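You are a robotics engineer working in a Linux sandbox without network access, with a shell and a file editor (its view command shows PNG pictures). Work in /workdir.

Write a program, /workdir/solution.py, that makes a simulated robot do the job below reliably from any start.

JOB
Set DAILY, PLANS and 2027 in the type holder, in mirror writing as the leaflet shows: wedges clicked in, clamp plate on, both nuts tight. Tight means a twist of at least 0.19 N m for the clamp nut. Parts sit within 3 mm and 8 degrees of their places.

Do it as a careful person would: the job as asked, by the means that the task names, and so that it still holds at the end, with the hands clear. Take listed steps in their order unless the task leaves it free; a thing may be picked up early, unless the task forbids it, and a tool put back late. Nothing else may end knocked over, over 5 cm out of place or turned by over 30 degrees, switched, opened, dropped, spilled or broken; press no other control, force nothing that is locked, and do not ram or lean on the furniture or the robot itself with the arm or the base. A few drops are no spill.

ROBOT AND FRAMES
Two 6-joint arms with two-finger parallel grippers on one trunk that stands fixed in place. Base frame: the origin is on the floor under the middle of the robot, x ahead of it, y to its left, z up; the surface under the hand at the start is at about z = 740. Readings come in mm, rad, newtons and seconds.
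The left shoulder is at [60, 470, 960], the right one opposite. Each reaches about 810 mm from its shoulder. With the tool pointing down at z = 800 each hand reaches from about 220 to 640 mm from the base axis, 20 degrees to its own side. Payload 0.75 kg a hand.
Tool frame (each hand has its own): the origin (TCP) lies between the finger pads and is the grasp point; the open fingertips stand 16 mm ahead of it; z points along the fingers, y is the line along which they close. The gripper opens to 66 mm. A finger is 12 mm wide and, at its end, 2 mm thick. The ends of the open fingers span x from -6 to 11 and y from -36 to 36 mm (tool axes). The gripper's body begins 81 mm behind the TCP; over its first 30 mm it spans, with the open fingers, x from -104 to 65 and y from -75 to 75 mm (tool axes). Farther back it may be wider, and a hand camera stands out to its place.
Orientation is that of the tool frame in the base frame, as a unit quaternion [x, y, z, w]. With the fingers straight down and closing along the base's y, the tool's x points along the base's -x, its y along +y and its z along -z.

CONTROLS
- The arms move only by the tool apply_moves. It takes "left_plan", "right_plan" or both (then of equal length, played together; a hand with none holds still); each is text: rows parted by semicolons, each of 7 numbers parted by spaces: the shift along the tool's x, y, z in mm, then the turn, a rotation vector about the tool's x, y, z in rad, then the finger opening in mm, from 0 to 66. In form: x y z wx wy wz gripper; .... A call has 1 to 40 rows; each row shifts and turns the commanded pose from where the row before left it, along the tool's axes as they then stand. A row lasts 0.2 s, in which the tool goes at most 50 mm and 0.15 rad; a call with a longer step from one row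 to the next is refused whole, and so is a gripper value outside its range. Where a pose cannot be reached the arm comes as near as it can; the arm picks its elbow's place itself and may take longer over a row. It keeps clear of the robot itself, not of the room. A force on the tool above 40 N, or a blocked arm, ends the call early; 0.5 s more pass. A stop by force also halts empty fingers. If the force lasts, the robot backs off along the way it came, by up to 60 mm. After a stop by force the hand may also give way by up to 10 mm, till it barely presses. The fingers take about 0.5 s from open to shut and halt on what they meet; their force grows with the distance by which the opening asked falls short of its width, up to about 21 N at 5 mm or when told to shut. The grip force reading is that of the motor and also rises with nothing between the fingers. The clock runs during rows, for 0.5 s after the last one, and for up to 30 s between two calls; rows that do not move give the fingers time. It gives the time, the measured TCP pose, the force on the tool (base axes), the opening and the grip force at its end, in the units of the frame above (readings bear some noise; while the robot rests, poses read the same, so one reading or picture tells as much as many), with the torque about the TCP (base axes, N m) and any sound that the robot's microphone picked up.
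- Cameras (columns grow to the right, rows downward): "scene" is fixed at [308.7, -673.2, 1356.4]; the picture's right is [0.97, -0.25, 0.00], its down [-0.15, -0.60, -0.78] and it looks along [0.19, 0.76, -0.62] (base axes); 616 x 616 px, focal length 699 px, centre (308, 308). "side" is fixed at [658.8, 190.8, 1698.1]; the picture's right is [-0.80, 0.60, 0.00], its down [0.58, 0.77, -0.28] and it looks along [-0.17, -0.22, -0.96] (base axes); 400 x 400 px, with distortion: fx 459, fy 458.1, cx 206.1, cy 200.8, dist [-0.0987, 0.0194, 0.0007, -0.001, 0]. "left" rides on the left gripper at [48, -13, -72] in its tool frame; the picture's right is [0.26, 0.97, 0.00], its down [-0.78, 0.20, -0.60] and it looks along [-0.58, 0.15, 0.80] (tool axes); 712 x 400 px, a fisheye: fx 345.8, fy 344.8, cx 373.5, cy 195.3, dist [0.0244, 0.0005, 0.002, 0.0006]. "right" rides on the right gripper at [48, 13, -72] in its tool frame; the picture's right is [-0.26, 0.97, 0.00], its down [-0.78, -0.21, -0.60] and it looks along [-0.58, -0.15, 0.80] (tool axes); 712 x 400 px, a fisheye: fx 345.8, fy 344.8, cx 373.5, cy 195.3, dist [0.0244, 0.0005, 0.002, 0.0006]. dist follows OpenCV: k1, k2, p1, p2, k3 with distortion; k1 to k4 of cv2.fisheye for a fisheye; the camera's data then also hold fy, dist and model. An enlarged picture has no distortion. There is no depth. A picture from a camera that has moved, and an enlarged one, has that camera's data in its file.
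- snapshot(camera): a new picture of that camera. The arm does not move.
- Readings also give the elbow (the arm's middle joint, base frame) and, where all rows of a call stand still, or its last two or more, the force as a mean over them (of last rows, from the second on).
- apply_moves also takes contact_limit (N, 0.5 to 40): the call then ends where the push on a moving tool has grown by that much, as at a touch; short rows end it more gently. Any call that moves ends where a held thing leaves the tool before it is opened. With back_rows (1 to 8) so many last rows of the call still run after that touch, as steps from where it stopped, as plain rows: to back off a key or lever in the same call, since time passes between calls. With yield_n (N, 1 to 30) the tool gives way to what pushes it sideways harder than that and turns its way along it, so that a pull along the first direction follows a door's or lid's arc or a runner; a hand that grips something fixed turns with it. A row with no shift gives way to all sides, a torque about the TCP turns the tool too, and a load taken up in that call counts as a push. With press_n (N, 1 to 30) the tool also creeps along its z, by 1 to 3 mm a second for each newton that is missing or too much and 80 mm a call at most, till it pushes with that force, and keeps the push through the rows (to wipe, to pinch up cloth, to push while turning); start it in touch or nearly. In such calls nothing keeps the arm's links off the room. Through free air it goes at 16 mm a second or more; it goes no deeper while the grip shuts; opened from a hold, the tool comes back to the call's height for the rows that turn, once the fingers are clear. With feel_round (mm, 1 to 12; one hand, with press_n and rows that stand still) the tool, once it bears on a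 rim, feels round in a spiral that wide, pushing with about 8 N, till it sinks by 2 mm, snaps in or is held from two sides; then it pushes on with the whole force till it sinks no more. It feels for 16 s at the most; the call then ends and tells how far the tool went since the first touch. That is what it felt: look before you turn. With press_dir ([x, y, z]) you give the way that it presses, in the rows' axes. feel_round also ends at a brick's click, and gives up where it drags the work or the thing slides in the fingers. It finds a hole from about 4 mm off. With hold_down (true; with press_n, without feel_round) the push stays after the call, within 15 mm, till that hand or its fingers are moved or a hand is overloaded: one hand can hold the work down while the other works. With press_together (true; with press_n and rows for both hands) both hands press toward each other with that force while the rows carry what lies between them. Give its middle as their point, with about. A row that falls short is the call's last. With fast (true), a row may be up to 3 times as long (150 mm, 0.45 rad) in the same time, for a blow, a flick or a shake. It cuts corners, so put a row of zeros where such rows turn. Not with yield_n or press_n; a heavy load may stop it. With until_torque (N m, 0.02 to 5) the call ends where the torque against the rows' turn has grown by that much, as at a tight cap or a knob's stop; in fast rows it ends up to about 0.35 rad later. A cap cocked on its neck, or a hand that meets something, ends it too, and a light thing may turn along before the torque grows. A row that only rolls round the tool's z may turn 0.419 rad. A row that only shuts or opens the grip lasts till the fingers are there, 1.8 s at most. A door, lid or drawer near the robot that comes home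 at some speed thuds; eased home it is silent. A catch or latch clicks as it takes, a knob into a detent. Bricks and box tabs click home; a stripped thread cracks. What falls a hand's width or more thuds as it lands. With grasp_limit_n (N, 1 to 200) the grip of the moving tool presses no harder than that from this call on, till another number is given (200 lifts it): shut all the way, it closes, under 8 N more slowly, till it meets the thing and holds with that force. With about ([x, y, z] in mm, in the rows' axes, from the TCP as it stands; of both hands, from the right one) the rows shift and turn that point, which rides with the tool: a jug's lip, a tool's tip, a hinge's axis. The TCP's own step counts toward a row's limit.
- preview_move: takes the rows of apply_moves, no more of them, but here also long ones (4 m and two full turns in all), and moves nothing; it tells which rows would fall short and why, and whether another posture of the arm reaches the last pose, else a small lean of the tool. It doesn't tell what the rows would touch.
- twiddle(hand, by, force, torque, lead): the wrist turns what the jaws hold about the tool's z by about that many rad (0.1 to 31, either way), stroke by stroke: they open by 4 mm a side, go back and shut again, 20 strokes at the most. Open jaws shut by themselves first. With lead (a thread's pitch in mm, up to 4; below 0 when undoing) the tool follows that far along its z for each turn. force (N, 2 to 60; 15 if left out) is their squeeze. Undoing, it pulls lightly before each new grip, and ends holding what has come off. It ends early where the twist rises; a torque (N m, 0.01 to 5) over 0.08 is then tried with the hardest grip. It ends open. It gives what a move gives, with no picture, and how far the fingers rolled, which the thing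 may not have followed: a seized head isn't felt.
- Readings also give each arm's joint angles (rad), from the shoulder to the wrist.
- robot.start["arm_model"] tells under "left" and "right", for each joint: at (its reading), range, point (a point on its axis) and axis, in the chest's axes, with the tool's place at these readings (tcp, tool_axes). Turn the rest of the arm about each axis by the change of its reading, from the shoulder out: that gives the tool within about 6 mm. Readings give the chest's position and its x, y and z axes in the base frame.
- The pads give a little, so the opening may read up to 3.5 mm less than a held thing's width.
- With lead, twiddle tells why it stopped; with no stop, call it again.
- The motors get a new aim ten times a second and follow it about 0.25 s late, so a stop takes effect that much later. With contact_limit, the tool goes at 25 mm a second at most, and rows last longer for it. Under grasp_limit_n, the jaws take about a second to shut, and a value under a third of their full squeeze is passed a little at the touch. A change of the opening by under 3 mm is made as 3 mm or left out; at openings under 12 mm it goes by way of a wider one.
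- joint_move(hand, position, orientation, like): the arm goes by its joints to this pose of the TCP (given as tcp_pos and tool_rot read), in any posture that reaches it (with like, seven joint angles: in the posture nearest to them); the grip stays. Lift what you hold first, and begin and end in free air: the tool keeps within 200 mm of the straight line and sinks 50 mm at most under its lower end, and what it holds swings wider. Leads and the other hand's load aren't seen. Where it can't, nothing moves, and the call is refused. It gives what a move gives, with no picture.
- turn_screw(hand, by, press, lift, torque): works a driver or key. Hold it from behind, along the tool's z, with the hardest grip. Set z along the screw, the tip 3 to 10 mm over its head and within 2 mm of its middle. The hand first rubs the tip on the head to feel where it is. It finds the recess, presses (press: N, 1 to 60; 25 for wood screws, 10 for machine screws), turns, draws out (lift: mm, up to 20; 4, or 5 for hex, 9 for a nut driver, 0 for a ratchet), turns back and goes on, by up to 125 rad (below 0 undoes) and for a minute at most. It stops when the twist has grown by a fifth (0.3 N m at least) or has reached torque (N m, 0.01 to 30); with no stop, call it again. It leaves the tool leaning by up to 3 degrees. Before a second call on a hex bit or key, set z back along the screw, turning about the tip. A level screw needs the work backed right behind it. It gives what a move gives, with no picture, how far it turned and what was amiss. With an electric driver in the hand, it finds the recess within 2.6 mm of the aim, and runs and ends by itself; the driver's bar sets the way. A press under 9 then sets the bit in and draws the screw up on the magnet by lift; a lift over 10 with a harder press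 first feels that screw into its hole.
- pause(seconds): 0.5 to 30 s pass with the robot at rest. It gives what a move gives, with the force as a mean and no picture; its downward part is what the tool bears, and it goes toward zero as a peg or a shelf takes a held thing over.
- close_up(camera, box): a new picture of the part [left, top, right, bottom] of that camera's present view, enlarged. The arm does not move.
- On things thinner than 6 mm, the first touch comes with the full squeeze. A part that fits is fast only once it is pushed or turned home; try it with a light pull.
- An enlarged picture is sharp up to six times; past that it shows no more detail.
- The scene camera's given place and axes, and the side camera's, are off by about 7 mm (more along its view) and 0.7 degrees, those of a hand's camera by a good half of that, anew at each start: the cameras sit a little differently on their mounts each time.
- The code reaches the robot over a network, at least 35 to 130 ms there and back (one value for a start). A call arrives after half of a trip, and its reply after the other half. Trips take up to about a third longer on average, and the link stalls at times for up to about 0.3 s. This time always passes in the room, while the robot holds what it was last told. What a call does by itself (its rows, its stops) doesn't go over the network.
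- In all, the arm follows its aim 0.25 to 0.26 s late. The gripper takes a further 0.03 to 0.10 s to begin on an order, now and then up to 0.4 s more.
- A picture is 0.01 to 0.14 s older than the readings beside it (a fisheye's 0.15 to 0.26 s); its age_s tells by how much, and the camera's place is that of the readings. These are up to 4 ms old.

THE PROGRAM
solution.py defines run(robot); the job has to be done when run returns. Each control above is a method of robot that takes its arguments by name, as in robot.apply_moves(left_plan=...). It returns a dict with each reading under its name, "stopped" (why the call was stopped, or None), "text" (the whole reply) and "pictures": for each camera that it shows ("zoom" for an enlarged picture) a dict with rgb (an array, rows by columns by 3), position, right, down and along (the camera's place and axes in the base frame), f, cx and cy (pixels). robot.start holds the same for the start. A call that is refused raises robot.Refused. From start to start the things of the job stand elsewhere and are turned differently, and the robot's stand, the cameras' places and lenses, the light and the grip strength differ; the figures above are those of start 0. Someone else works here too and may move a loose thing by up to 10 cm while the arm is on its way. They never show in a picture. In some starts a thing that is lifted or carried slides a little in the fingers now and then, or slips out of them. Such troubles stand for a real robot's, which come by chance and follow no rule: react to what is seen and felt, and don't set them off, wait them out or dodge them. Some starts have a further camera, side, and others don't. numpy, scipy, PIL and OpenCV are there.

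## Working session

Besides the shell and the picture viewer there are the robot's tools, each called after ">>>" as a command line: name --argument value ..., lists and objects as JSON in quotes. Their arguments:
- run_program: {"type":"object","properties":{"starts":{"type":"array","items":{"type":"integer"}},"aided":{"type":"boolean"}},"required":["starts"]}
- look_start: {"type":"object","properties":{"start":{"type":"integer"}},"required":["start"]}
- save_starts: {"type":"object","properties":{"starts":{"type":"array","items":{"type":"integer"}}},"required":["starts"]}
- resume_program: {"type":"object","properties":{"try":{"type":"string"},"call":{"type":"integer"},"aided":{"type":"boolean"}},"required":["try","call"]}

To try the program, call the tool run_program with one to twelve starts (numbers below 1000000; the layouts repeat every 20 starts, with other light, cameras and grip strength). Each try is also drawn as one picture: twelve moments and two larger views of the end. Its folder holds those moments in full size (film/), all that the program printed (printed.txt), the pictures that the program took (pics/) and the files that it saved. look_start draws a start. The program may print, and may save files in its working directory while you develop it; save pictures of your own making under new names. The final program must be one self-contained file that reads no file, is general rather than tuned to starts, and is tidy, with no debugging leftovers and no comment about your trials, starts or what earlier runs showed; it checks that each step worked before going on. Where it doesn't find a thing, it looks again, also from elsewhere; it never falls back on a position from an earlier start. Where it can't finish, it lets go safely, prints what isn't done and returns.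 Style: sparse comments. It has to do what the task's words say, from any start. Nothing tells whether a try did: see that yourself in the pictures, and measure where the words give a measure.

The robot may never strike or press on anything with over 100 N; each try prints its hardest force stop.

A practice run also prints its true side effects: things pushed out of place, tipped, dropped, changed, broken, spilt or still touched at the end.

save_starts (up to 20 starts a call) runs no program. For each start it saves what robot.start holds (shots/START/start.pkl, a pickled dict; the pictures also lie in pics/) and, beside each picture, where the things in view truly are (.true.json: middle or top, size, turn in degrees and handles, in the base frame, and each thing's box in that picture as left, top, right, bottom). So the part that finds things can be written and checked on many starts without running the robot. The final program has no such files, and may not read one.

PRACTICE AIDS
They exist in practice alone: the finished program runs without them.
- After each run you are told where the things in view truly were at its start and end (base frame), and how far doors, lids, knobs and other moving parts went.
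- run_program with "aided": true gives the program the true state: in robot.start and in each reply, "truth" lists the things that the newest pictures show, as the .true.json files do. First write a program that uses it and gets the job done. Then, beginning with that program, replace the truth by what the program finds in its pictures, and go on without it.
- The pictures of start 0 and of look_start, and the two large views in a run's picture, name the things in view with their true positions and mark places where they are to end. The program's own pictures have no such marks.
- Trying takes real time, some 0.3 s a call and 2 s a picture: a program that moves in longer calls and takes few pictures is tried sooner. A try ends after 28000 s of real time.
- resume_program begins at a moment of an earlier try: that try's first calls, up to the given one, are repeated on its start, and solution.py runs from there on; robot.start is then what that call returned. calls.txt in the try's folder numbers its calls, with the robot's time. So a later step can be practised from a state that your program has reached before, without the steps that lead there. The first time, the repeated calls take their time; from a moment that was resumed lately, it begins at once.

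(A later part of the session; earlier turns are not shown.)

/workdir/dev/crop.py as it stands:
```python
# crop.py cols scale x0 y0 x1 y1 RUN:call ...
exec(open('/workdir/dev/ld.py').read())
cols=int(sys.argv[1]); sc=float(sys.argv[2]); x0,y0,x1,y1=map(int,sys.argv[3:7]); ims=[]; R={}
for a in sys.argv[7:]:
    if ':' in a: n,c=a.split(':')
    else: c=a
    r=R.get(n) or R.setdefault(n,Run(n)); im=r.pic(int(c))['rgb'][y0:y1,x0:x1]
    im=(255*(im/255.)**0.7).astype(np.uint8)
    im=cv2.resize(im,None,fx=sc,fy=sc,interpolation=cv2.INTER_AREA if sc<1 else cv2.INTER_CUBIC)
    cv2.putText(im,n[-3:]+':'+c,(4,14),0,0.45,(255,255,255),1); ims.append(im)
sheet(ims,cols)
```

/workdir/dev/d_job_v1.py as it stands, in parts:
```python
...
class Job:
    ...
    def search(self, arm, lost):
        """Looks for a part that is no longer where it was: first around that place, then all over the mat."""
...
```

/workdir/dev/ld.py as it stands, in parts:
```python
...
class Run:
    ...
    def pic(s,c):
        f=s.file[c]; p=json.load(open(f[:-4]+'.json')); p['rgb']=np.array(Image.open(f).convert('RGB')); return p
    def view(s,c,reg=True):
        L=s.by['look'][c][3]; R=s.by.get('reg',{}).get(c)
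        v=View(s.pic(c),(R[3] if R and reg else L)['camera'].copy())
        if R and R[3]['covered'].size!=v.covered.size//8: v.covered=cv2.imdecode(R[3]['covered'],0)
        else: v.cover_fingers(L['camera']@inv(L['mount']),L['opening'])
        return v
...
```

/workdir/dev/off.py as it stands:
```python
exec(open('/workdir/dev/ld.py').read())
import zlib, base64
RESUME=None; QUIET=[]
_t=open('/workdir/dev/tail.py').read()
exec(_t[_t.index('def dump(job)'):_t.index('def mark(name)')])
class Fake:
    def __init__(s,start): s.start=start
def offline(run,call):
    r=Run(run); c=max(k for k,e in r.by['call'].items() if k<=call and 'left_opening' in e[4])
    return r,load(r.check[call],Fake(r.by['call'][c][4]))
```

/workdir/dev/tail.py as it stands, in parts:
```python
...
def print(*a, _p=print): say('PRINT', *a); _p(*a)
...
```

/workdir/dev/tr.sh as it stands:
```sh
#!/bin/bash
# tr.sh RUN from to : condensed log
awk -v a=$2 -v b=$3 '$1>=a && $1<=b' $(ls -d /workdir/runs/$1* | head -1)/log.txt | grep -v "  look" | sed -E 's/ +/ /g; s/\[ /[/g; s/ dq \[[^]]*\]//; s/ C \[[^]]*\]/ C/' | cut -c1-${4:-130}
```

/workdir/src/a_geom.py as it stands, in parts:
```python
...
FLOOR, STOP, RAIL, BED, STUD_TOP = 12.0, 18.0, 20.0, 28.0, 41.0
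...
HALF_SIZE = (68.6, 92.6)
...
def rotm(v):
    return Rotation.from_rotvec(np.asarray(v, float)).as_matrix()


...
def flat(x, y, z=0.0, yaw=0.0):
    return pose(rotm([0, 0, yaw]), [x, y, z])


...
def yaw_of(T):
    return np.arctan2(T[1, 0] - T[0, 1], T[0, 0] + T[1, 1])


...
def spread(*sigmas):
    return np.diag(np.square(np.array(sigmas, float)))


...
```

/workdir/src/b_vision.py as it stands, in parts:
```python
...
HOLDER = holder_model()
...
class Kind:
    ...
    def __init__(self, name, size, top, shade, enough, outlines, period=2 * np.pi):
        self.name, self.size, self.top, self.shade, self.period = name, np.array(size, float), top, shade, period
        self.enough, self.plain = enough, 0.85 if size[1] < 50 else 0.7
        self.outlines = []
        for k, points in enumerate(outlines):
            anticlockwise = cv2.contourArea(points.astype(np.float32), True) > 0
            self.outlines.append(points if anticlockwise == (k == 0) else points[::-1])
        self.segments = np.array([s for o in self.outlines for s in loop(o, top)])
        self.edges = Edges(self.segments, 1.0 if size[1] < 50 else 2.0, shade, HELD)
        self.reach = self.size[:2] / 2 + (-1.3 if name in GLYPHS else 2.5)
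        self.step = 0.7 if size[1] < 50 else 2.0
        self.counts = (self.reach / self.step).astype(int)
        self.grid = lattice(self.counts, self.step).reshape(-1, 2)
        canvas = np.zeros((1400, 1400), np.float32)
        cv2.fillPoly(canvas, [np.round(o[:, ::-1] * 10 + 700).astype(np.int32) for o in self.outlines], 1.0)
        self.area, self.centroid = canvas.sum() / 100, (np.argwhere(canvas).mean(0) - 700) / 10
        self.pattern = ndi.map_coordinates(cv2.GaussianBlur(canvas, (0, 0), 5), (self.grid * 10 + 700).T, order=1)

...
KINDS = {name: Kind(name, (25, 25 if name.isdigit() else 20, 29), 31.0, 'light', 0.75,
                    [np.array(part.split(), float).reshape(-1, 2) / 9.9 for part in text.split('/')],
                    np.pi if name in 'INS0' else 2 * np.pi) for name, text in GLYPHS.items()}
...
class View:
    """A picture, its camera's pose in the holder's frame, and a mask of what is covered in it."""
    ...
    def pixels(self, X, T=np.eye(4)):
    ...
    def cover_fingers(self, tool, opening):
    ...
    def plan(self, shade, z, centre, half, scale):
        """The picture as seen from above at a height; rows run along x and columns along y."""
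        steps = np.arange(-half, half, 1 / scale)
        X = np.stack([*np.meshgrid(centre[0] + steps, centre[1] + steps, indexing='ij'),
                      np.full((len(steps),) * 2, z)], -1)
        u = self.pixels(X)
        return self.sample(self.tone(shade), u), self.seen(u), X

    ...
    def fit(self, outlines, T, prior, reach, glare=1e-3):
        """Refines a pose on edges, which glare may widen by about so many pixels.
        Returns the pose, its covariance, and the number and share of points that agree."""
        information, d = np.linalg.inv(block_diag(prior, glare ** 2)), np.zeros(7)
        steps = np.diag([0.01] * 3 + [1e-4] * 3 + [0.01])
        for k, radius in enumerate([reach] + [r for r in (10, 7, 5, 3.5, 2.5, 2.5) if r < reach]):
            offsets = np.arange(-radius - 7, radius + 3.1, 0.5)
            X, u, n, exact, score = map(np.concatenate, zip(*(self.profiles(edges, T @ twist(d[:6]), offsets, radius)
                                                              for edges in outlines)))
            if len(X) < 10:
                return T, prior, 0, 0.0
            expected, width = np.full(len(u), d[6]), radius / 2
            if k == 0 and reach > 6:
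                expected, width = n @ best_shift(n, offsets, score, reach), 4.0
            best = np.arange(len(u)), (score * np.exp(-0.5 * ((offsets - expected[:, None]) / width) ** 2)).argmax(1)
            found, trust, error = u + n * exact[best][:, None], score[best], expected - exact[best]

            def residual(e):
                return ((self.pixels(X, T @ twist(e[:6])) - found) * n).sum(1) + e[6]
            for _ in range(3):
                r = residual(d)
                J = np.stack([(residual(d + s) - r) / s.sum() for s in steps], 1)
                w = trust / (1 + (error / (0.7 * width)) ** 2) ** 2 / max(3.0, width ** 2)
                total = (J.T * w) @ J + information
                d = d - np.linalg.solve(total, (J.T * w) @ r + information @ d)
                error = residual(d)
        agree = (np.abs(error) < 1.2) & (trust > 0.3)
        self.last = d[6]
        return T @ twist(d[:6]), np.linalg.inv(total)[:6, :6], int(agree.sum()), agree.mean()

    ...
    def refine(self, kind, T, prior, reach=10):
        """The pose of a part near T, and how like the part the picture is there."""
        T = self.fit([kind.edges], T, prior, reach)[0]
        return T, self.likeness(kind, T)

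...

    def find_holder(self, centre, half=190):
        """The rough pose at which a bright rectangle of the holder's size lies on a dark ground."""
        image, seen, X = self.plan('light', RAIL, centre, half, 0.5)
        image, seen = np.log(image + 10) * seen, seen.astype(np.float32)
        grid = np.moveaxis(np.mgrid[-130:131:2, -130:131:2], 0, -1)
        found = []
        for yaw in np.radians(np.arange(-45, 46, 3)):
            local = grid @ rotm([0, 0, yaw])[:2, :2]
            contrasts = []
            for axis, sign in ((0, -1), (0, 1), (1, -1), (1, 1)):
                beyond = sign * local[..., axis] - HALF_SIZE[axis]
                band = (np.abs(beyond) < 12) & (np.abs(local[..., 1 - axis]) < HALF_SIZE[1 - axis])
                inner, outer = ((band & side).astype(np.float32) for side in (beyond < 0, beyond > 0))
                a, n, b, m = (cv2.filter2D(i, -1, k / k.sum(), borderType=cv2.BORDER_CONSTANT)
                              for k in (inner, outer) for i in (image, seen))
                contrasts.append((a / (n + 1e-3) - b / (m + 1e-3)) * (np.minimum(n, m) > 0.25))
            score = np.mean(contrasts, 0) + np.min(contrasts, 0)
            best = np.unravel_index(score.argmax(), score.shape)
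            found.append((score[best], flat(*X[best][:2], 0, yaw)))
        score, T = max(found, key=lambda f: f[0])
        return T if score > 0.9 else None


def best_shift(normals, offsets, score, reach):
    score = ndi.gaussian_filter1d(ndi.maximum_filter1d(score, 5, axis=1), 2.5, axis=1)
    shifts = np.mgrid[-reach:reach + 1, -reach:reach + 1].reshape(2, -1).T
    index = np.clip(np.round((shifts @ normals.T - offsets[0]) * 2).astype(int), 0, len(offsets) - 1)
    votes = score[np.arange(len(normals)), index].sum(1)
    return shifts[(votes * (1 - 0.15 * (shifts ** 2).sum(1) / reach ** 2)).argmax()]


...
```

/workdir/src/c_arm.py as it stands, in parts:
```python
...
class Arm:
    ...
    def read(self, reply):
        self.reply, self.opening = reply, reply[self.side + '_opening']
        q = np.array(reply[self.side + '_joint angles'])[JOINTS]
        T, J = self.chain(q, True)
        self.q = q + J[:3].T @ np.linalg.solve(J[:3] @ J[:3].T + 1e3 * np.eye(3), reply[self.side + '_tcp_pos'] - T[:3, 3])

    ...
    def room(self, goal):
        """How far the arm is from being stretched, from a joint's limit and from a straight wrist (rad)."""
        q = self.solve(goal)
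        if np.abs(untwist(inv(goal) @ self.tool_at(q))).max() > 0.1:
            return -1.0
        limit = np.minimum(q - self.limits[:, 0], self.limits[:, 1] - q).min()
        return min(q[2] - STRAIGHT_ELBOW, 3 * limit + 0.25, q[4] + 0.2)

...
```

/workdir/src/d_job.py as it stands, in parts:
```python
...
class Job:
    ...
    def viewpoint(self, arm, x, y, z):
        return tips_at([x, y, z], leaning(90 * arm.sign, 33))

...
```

View /tmp/m.png

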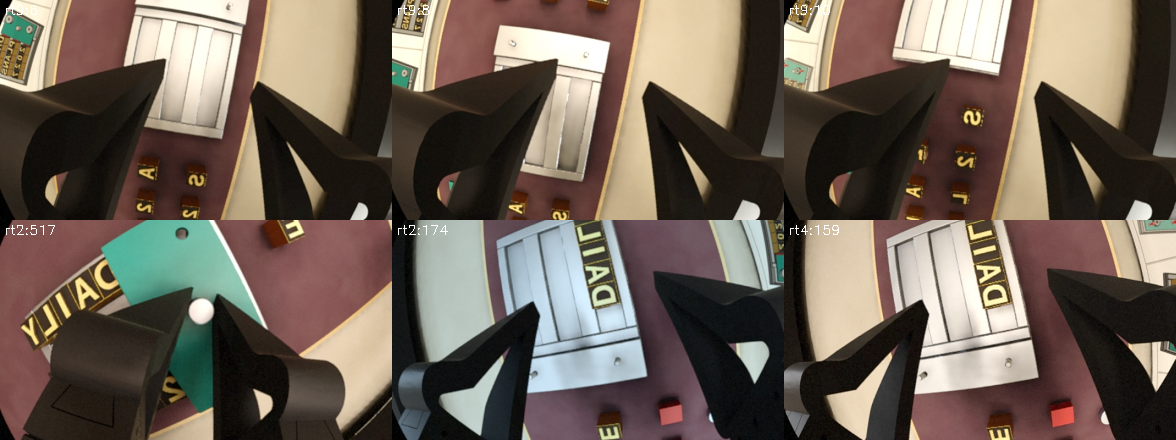

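```bash
cd /workdir && sed -i 's/        return T if score > 0.9 else None/        self.last = score\n        return T if score > 0.9 else None/' src/b_vision.py && cat > /tmp/t.py <<'E'
exec(open('/workdir/dev/off.py').read())
import re
src=open('/workdir/src/b_vision.py').read()
exec(src.replace('return T if score > 0.9 else None','return T'))
for n in ('021_start9','021_start1','021_start2','021_start4','021_start5','021_start12','021_start13','019'):
    r=Run(n); out=[]
    for c,e in r.by['look'].items():
        if c<30 and e[3]['box'] is None and e[3]['camera'][2,3]>235:
            v=r.view(c,False); T=v.find_holder([0,0]); out.append('%d %.2f %s %.0f'%(c,v.last,T[:2,3],np.degrees(yaw_of(T))))
    print(n,' | '.join(out))
E
python3 /tmp/t.py;  for s in 1 2 5 12; do sed -n '/== set_plate/,/== start_nut/p' runs/021_start$s/log.txt | grep "reg l\|part" | sed -E 's/ +/ /g; s/ dq \[[^]]*\]//; s/ C \[[^]]*\]/ C/' | tail -9 | cut -c1-110; echo; done
```

```text
021_start9 6 0.78 [ 2.0 -4.0] 0 | 8 0.88 [ 8.0 -6.0] 0 | 10 0.76 [12.0 -4.0] 3 | 12 1.03 [ 8.0 -2.0] -15 | 20 0.69 [ 4.0 10.0] 24 | 24 0.76 [  2.0 -10.0] 30 | 26 0.69 [24.0  2.0] 6 | 28 0.78 [16.0  0.0] 18
021_start1 6 1.25 [18.0 -2.0] 0 | 19 1.21 [18.0 -4.0] 3
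021_start2 6 2.22 [6.0 2.0] 3 | 19 1.71 [12.0 10.0] 6
021_start4 6 2.17 [14.0 -2.0] 3 | 19 2.03 [ 8.0 -2.0] -3
021_start5 6 0.88 [14.0 -8.0] 0 | 8 1.85 [14.0 -8.0] 0 | 21 1.48 [22.0  2.0] 3
021_start12 6 0.91 [  8.0 -12.0] 3 | 19 2.18 [ 8.0 -6.0] 3
021_start13 6 0.91 [  2.0 -14.0] 6 | 19 2.19 [-6.0 -4.0] -3
019 6 2.40 [6.0 6.0] 3 | 19 2.45 [20.0 -4.0] 0 | 23 2.28 [0.0 2.0] 0
 567 reg l True 61 0.94 d [ 0.7 -0.1 -0.5] [-0.0 -0.0 -0.1]
 569 reg l True 64 0.89 d [ 0.2 0.2 -0.2] [-0.0 0.0 -0.0]
 571 mv l 3 tip [ 0.7 -60.7 43.4] err [-1.4 -0.0 -2.4] C part [ -1.5 -56.7 34.8]
 572 mv l 3 tip [ 0.9 -60.8 38.9] err [-1.2 -0.1 0.0] C part [ -1.3 -56.8 30.3]
 573 mv l 3 tip [ 0.9 -60.6 36.5] err [-1.2 0.1 -0.3] C part [ -1.3 -56.6 27.9]
 574 reg l True 61 0.87 d [ 0.1 0.0 -0.1] [-0.0 0.0 -0.0]
 577 reg l True 133 0.94 d [ 0.5 0.0 -0.5] [ 0.0 -0.1 0.1]

 526 mv l 3 tip [ 6.0 223.9 11.6] err [ 0.7 -0.3 4.0] C part [ 0.8 219.7 3.0]
 531 reg l True 470 0.88 d [-0.7 -0.6 0.0] [-0.0 0.1 -0.3]
 559 reg l True 72 0.77 d [ 0.2 2.6 -2.0] [0.1 0.1 0.3]
 562 reg l True 64 0.72 d [ 0.3 0.7 -0.9] [-0.0 0.0 -0.2]
 568 mv l 3 tip [ 2.5 -62.4 46.5] err [-1.4 -0.9 0.6] C part [ -1.3 -57.4 37.4]
 569 mv l 3 tip [ 2.4 -62.6 39.3] err [-1.4 -0.9 0.3] C part [ -1.5 -57.5 30.1]
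 570 mv l 3 tip [ 3.5 -63.2 38.9] err [-0.2 -1.5 1.9] C part [ -0.2 -58.1 29.7]
 571 reg l True 61 0.54 d [ 0.0 0.6 -0.5] [ 0.1 0.0 -0.1]
 574 reg l True 111 0.70 d [-0.9 -0.2 -0.3] [-0.1 0.2 -0.1]

 582 reg l True 62 0.78 d [-0.9 0.0 -0.5] [-0.1 0.1 -0.0]
 584 reg l True 63 0.82 d [ 0.4 0.1 -0.8] [0.0 0.0 0.0]
 586 mv l 3 tip [ 2.9 -62.0 47.6] err [-0.5 -0.9 1.4] C part [ -0.2 -57.4 38.6]
 587 mv l 3 tip [ 2.9 -62.8 41.4] err [-0.1 -1.4 2.1] C part [ -0.2 -58.2 32.3]
 588 mv l 3 tip [ 3.0 -62.9 41.4] err [-0.1 -1.5 4.0] C part [ -0.1 -58.3 32.3]
 589 reg l True 61 0.73 d [ 0.3 0.3 -0.4] [-0.0 -0.0 0.1]
 592 reg l True 116 0.84 d [-0.4 -0.6 -0.1] [-0.2 -0.0 -0.1]
 598 reg l True 311 0.89 d [-0.2 -0.9 -0.3] [ 0.1 0.0 -0.1]

 643 reg l True 76 0.69 d [ 0.1 1.0 -1.1] [0.0 0.0 0.1]
 645 reg l True 80 0.75 d [-0.0 0.3 -0.5] [-0.0 -0.0 0.0]
 646 mv l 3 tip [ 2.5 -60.1 49.2] err [-0.5 1.0 2.9] C part [ -0.5 -55.7 40.0]
 647 mv l 3 tip [ 1.5 -61.3 40.3] err [-1.3 -0.2 1.0] C part [ -1.5 -56.9 31.0]
 648 mv l 3 tip [ 3.1 -61.9 40.8] err [ 0.3 -0.7 3.4] C part [ 0.2 -57.5 31.5]
 649 reg l True 72 0.63 d [ 0.2 0.1 -0.3] [-0.1 -0.0 0.0]
 652 reg l True 154 0.88 d [ 0.1 0.3 -0.9] [0.1 0.1 0.1]
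```

```bash
cd /workdir && dev/tr.sh 021_start12 312 352 150 | grep -v "reg\|== take\|== survey" | grep "det.*7 \|fit\|>>\|==\|grip\|318\|317" | cut -c1-200; grep -h "fit [A-Z0-9a-z]* .*moved" runs/021_start*/log.txt | python3 -c "
import sys,re
import numpy as np
for l in sys.stdin:
    m=re.search(r'fit (\w+) \[(.*?)\] \[(.*?)\] moved \[(.*?)\] (.*)',l); p,r,d=[np.array(m.group(i).split(),float) for i in (2,3,4)]
    if p[2]>9 and (np.abs(d[:2]).max()>1.5): print(re.sub(' +',' ',l.strip()))
" | head -20; python3 dev/crop.py 2 0.7 0 0 712 712 021_start12:319 320
```

```text
 313 fit 7 [32.7 -292.1 -0.4] [0.0 -0.0 2.4] moved [-0.1 0.2 -0.4] 0.98
 317 grip r 0 24.50 33.10
 317 == lower_into_channel right -45.00 60.90
 318 >> apply_moves stopped in row 7 (right hand): the held thing left the tool; the commanded pose is now the measured one stopped in row 7 (right ha
 318 PRINT Trouble: stopped in row 7 (right hand): the held thing left the tool; the commanded pose is now the measured one
 320 == recover
 328 det 2 [-46.2 207.5 1.4] -0 0.98; S [-1.4 64.7 2.3] -1 0.96; 2 [18.4 207.4 1.6] 0 0.99; K [18.7 323.4 1.3] 0 0.99
 330 det 2 [-46.8 208.2 0.7] -0 0.99; 2 [17.7 208.1 0.8] -0 0.99; K [18.0 323.4 1.8] 0 0.99
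 338 det 0 [-48.0 -266.7 -0.7] -0 0.98; E [16.9 -151.3 0.7] -0 0.98; 7 [33.5 -295.2 0.1] -9 0.99
 342 det E [17.1 -153.7 0.3] 0 0.97; 7 [33.8 -297.4 -0.1] -9 0.98
 342 == set_type 2 7
 342 == pick right 7
 344 fit 7 [31.2 -297.0 -0.5] [0.0 -0.0 -8.9] moved [-0.5 0.0 -0.5] 0.98
 348 grip r 0 24.50 32.60
 348 == lower_into_channel right -45.00 60.90
 350 fit 7 [-46.0 58.8 52.5] [-0.4 -6.3 0.4] moved [0.3 0.1 -0.3] 0.96
567 fit plate [ -1.9 -57.1 58.7] [ 0.3 0.2 -90.1] moved [-1.9 -0.0 0.3] 0.76
571 fit plate [ 0.2 -57.9 29.0] [ -0.6 -1.5 -90.1] moved [-1.6 -0.2 -0.5] 0.70
```

```bash
cd /workdir && python3 - <<'E'
s=open('src/b_vision.py').read()
s=s.replace("        self.last = d[6]\n","").replace("reshape(-1, 2) / 9.9 for","reshape(-1, 2) / 10 for")
s=s.replace("T = self.fit([kind.edges], T, prior, reach)[0]","T = self.fit([kind.edges], T, prior, reach, kind.glare)[0]")
s=s.replace("        self.enough, self.plain =","        self.glare = 1e-3 if name in ('wedge', 'plate') else 0.5\n        self.enough, self.plain =")
a=s.index("    def find_holder(self"); b=s.index("def best_shift(")
s=s[:a]+'''    def find_holder(self, centre, half=190):
        """The pose at which a bright rectangle of the holder's size lies on a dark ground, or None."""
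        image, seen, X = self.plan('light', RAIL, centre, half, 0.5)
        image, seen = np.log(image + 10) * seen, seen.astype(np.float32)
        grid = np.moveaxis(np.mgrid[-130:131:2, -130:131:2], 0, -1)
        found = []
        for yaw in np.radians(np.arange(-30, 31, 3)):
            local = grid @ rotm([0, 0, yaw])[:2, :2]
            score = 0
            for axis, sign in ((0, -1), (0, 1), (1, -1), (1, 1)):
                beyond = sign * local[..., axis] - HALF_SIZE[axis]
                band = (np.abs(beyond) < 10) & (np.abs(local[..., 1 - axis]) < HALF_SIZE[1 - axis])
                inner, outer = ((band & side).astype(np.float32) for side in (beyond < 0, beyond > 0))
                a, n, b, m = (cv2.filter2D(i, -1, k / k.sum(), borderType=cv2.BORDER_CONSTANT)
                              for k in (inner, outer) for i in (image, seen))
                score = score + (a / (n + 1e-3) - b / (m + 1e-3)) * np.clip(3 * np.minimum(n, m), 0, 1)
            best = np.unravel_index(score.argmax(), score.shape)
            found.append((score[best], flat(*X[best][:2], 0, yaw)))
        T = max(found, key=lambda f: f[0])[1]
        T, _, count, share = self.fit([HOLDER], T, spread(6, 6, 8, 0.04, 0.04, 0.05), 10)
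        self.last = count, share
        return flat(*T[:2, 3], 0, yaw_of(T)) if count > 150 and share > 0.45 else None


'''+s[b:]
open('src/b_vision.py','w').write(s)
E
cat > /tmp/t.py <<'E'
exec(open('/workdir/dev/off.py').read())
for n in ('021_start9','021_start1','021_start2','021_start4','021_start5','021_start12','021_start13','019'):
    r=Run(n); out=[]
    for c,e in r.by['look'].items():
        if c<30 and e[3]['box'] is None and e[3]['camera'][2,3]>235:
            v=r.view(c,False); T=v.find_holder([0,0]); out.append('%d (%d %.2f) '%(c,*v.last)+('None' if T is None else '%s %.0f'%(T[:2,3],np.degrees(yaw_of(T)))))
    print(n,' | '.join(out))
r,job=offline('021_start1',575)
for x,y,z in ((45,-15,105),(30,5,115),(25,10,120),(20,15,120),(-45,15,120)):
    a=job.right; T=job.viewpoint(a,x,y,z); v=View(r.pic(589),T@a.mount); v.cover_fingers(T,66)
    X=np.array([(45 if x>0 else -45,yy,43) for yy in (80,70,-10,-20)]); u=v.pixels(X)
    print(x,y,z,'room %.2f'%a.room(T),u.round().tolist(),v.seen(u))
for x,y,z in ((45,10,105),(20,10,115),(20,20,120),(-45,15,120)):
    a=job.left; T=job.viewpoint(a,x,y,z); v=View(r.pic(589),T@a.mount); v.cover_fingers(T,66)
    X=np.array([(45 if x>0 else -45,yy,43) for yy in (80,70,-10,-20)]); u=v.pixels(X)
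    print(x,y,z,'room %.2f'%a.room(T),u.round().tolist(),v.seen(u))
E
python3 /tmp/t.py
```

```text
021_start9 6 (335 0.36) None | 8 (482 0.76) [ 4.0 -5.8] 2 | 10 (519 0.89) [16.8 -3.5] 3 | 12 (555 0.66) [12.2 -7.2] 1 | 20 (262 0.45) None | 24 (289 0.31) None | 26 (250 0.38) None | 28 (241 0.40) None
021_start1 6 (713 0.85) [18.1 -0.8] -0 | 19 (821 0.91) [19.3 -0.7] 1
021_start2 6 (824 0.89) [6.0 3.4] 2 | 19 (744 0.88) [11.2 10.9] 2
021_start4 6 (788 0.92) [13.4  2.3] 3 | 19 (910 0.92) [ 9.1 -1.0] -3
021_start5 6 (852 0.94) [12.5 -8.7] -0 | 8 (490 0.82) [10.6 -8.1] -0 | 21 (827 0.93) [22.4  5.2] 1
021_start12 6 (771 0.81) [  8.1 -13.7] 3 | 19 (798 0.89) [ 8.7 -4.1] 3
021_start13 6 (755 0.81) [  2.0 -15.6] 6 | 19 (859 0.89) [-5.4 -4.4] -1
019 6 (884 0.85) [6.2 6.6] 2 | 19 (808 0.84) [21.0 -2.0] -0 | 23 (532 0.72) [0.1 2.8] -0Traceback (most recent call last):
  File "/tmp/t.py", line 8, in <module>
    r,job=offline('021_start1',575)
          ~~~~~~~^^^^^^^^^^^^^^^^^^
  File "<string>", line 10, in offline
KeyError: 575
```

```bash
cd /workdir && wc -l src/*.py dev/*.py && cat src/a_geom.py
```

```text
   116 src/a_geom.py
   311 src/b_vision.py
   251 src/c_arm.py
   583 src/d_job.py
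    10 dev/an1.py
    28 dev/an2.py
    17 dev/an3.py
     9 dev/an4.py
    26 dev/an5.py
    18 dev/an6.py
    14 dev/build.py
    11 dev/crop.py
   445 dev/d_job_v1.py
    10 dev/e1.py
    45 dev/e2.py
    67 dev/e3.py
    30 dev/e4.py
     5 dev/e5.py
    19 dev/fing.py
    49 dev/geo1.py
    62 dev/geo2.py
    30 dev/glyph.py
    38 dev/kin.py
    32 dev/ld.py
    23 dev/lead.py
    25 dev/lib0.py
    27 dev/lib1.py
    18 dev/lib2.py
    10 dev/mont.py
    10 dev/off.py
    21 dev/rect.py
     8 dev/show.py
     5 dev/sv.py
   125 dev/tail.py
    89 dev/vis0.py
  2587 total
"""Sets DAILY / PLANS / 2027 in the type holder, wedges the rows, fits the clamp plate and tightens its nuts.

Everything is measured in the holder's frame (mm): origin on the mat under its middle, x toward the far
row, y toward the closed end of the channels, z up. The hand cameras tell each arm where it truly is.
"""
import cv2
import numpy as np
from numpy.lib.stride_tricks import sliding_window_view
from scipy import ndimage as ndi
from scipy.linalg import block_diag
from scipy.optimize import least_squares
from scipy.spatial.transform import Rotation

ROWS = ((45.0, 'DAILY'), (0.0, 'PLANS'), (-45.0, '2027'))
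FLOOR, STOP, RAIL, BED, STUD_TOP = 12.0, 18.0, 20.0, 28.0, 41.0
CHANNEL, Y_END, Y_STOP = 13.2, 80.4, -43.6
HALF_SIZE = (68.6, 92.6)
STUDS = ((-44.0, -70.7), (44.0, -70.7))
TIP = 16.0
WORKSPACE = (470.0, 0.0, 749.0)

# Outlines of the mirrored type faces, in tenths of a millimetre.
GLYPHS = {
    'D': '-94 -81 93 -82 97 -76 97 -4 82 45 57 67 20 79 -28 77 -66 60 -84 41 -94 11 / -61 -36 -61 -3 -55 16 '
         '-41 30 -22 38 30 36 53 20 63 1 64 -38 60 -43 -55 -44',
    'A': '-94 -81 92 -24 97 -17 97 21 -78 79 -92 80 -95 47 -50 34 -44 22 -45 -26 -53 -33 -95 -47 / -14 -17 -10'
         ' 23 42 9 56 1 -8 -21',
    'I': '-93 -24 -83 -25 93 -24 97 -20 97 16 93 20 -92 20',
    'L': '-95 70 -92 -72 96 -70 95 -29 -58 -28 -61 -23 -61 71',
    'Y': '-95 -17 -18 -21 84 -79 95 -80 96 -42 33 -11 22 1 96 42 97 77 90 79 -19 17 -93 17',
    'P': '-94 -77 -58 -81 96 -79 95 26 82 58 70 71 53 77 18 79 -8 66 -31 25 -29 -23 -32 -35 -95 -38 / 2 -36 1 '
         '5 6 25 20 36 42 39 52 35 63 21 65 -32 58 -36',
    'N': '-94 -80 92 -82 97 -77 97 -35 -11 24 -38 42 92 44 97 48 97 77 -92 79 -95 38 -90 28 31 -36 38 -43 32 '
         '-46 -92 -46',
    'S': '-81 -58 -55 -79 -45 -80 -40 -75 -35 -42 -48 -36 -56 -27 -64 -6 -64 16 -53 39 -35 41 -17 22 -4 -38 10'
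         ' -61 29 -71 52 -72 76 -62 91 -40 97 -12 97 21 91 50 70 71 52 75 46 71 45 38 61 28 68 13 65 -20 56 '
         '-31 38 -30 27 -16 14 43 -4 72 -27 81 -51 81 -67 75 -86 53 -95 25 -91 -35',
    '2': '-94 -65 -68 -66 -48 -56 -19 -30 17 14 34 24 55 23 66 11 63 -15 40 -27 43 -62 52 -64 66 -59 89 -38 97'
         ' -15 97 17 90 41 67 61 24 61 4 50 -20 26 -29 10 -60 -16 -63 -13 -61 65 -93 65',
    '0': '-95 -13 -79 -46 -53 -61 -31 -66 36 -66 65 -57 85 -42 96 -17 95 22 75 49 46 60 -32 61 -72 47 -86 33 '
         '-95 12 / -64 5 -56 15 -41 21 15 24 51 19 65 8 68 -2 64 -13 51 -24 -10 -29 -45 -25 -55 -20 -63 -11',
    '7': '-94 -38 -63 -39 -30 -30 16 -7 53 20 61 21 64 16 64 -65 92 -69 97 -65 97 63 67 65 28 40 -33 10 -55 4 '
         '-92 1',
    'E': '-92 -78 96 -77 97 70 64 70 62 -35 25 -36 21 -32 20 62 8 65 -14 61 -14 -32 -18 -36 -56 -36 -61 -30 '
         '-60 76 -91 79 -95 75',
    'K': '-94 -80 95 -81 96 -41 25 -43 19 -37 97 33 97 68 89 70 52 39 23 7 10 5 -9 24 -21 27 -25 35 -58 55 -87'
         ' 80 -96 79 -96 38 -10 -22 -11 -28 -27 -41 -92 -41 -96 -48',
}


class Failed(Exception):
    pass


def rotm(v):
    return Rotation.from_rotvec(np.asarray(v, float)).as_matrix()


def rotv(R):
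    return Rotation.from_matrix(R).as_rotvec()


def pose(R, p):
    T = np.eye(4)
    T[:3, :3], T[:3, 3] = R, p
    return T


def shift(x=0.0, y=0.0, z=0.0):
    return pose(np.eye(3), [x, y, z])


def flat(x, y, z=0.0, yaw=0.0):
    return pose(rotm([0, 0, yaw]), [x, y, z])


def twist(d):
    return pose(rotm(d[3:]), d[:3])


def untwist(T):
    return np.r_[T[:3, 3], rotv(T[:3, :3])]


def inv(T):
    return pose(T[:3, :3].T, -T[:3, :3].T @ T[:3, 3])


def apply(T, X):
    return np.asarray(X, float) @ T[:3, :3].T + T[:3, 3]


def yaw_of(T):
    return np.arctan2(T[1, 0] - T[0, 1], T[0, 0] + T[1, 1])


def heading_of(tool):
    return yaw_of(tool * [1, -1, -1, 1])


def wrap(angle, period=2 * np.pi):
    return (angle + period / 2) % period - period / 2


def spread(*sigmas):
    return np.diag(np.square(np.array(sigmas, float)))


def leaning(heading, lean):
    """Tool axes for fingers that lean from straight down toward a heading (degrees), camera on the upper side."""
    down = np.diag([1.0, -1.0, -1.0])
    return rotm([0, 0, np.radians(heading)]) @ rotm([0, -np.radians(lean), 0]) @ down


def tips_at(point, R):
    return pose(R, np.asarray(point, float) - TIP * R[:, 2])
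```

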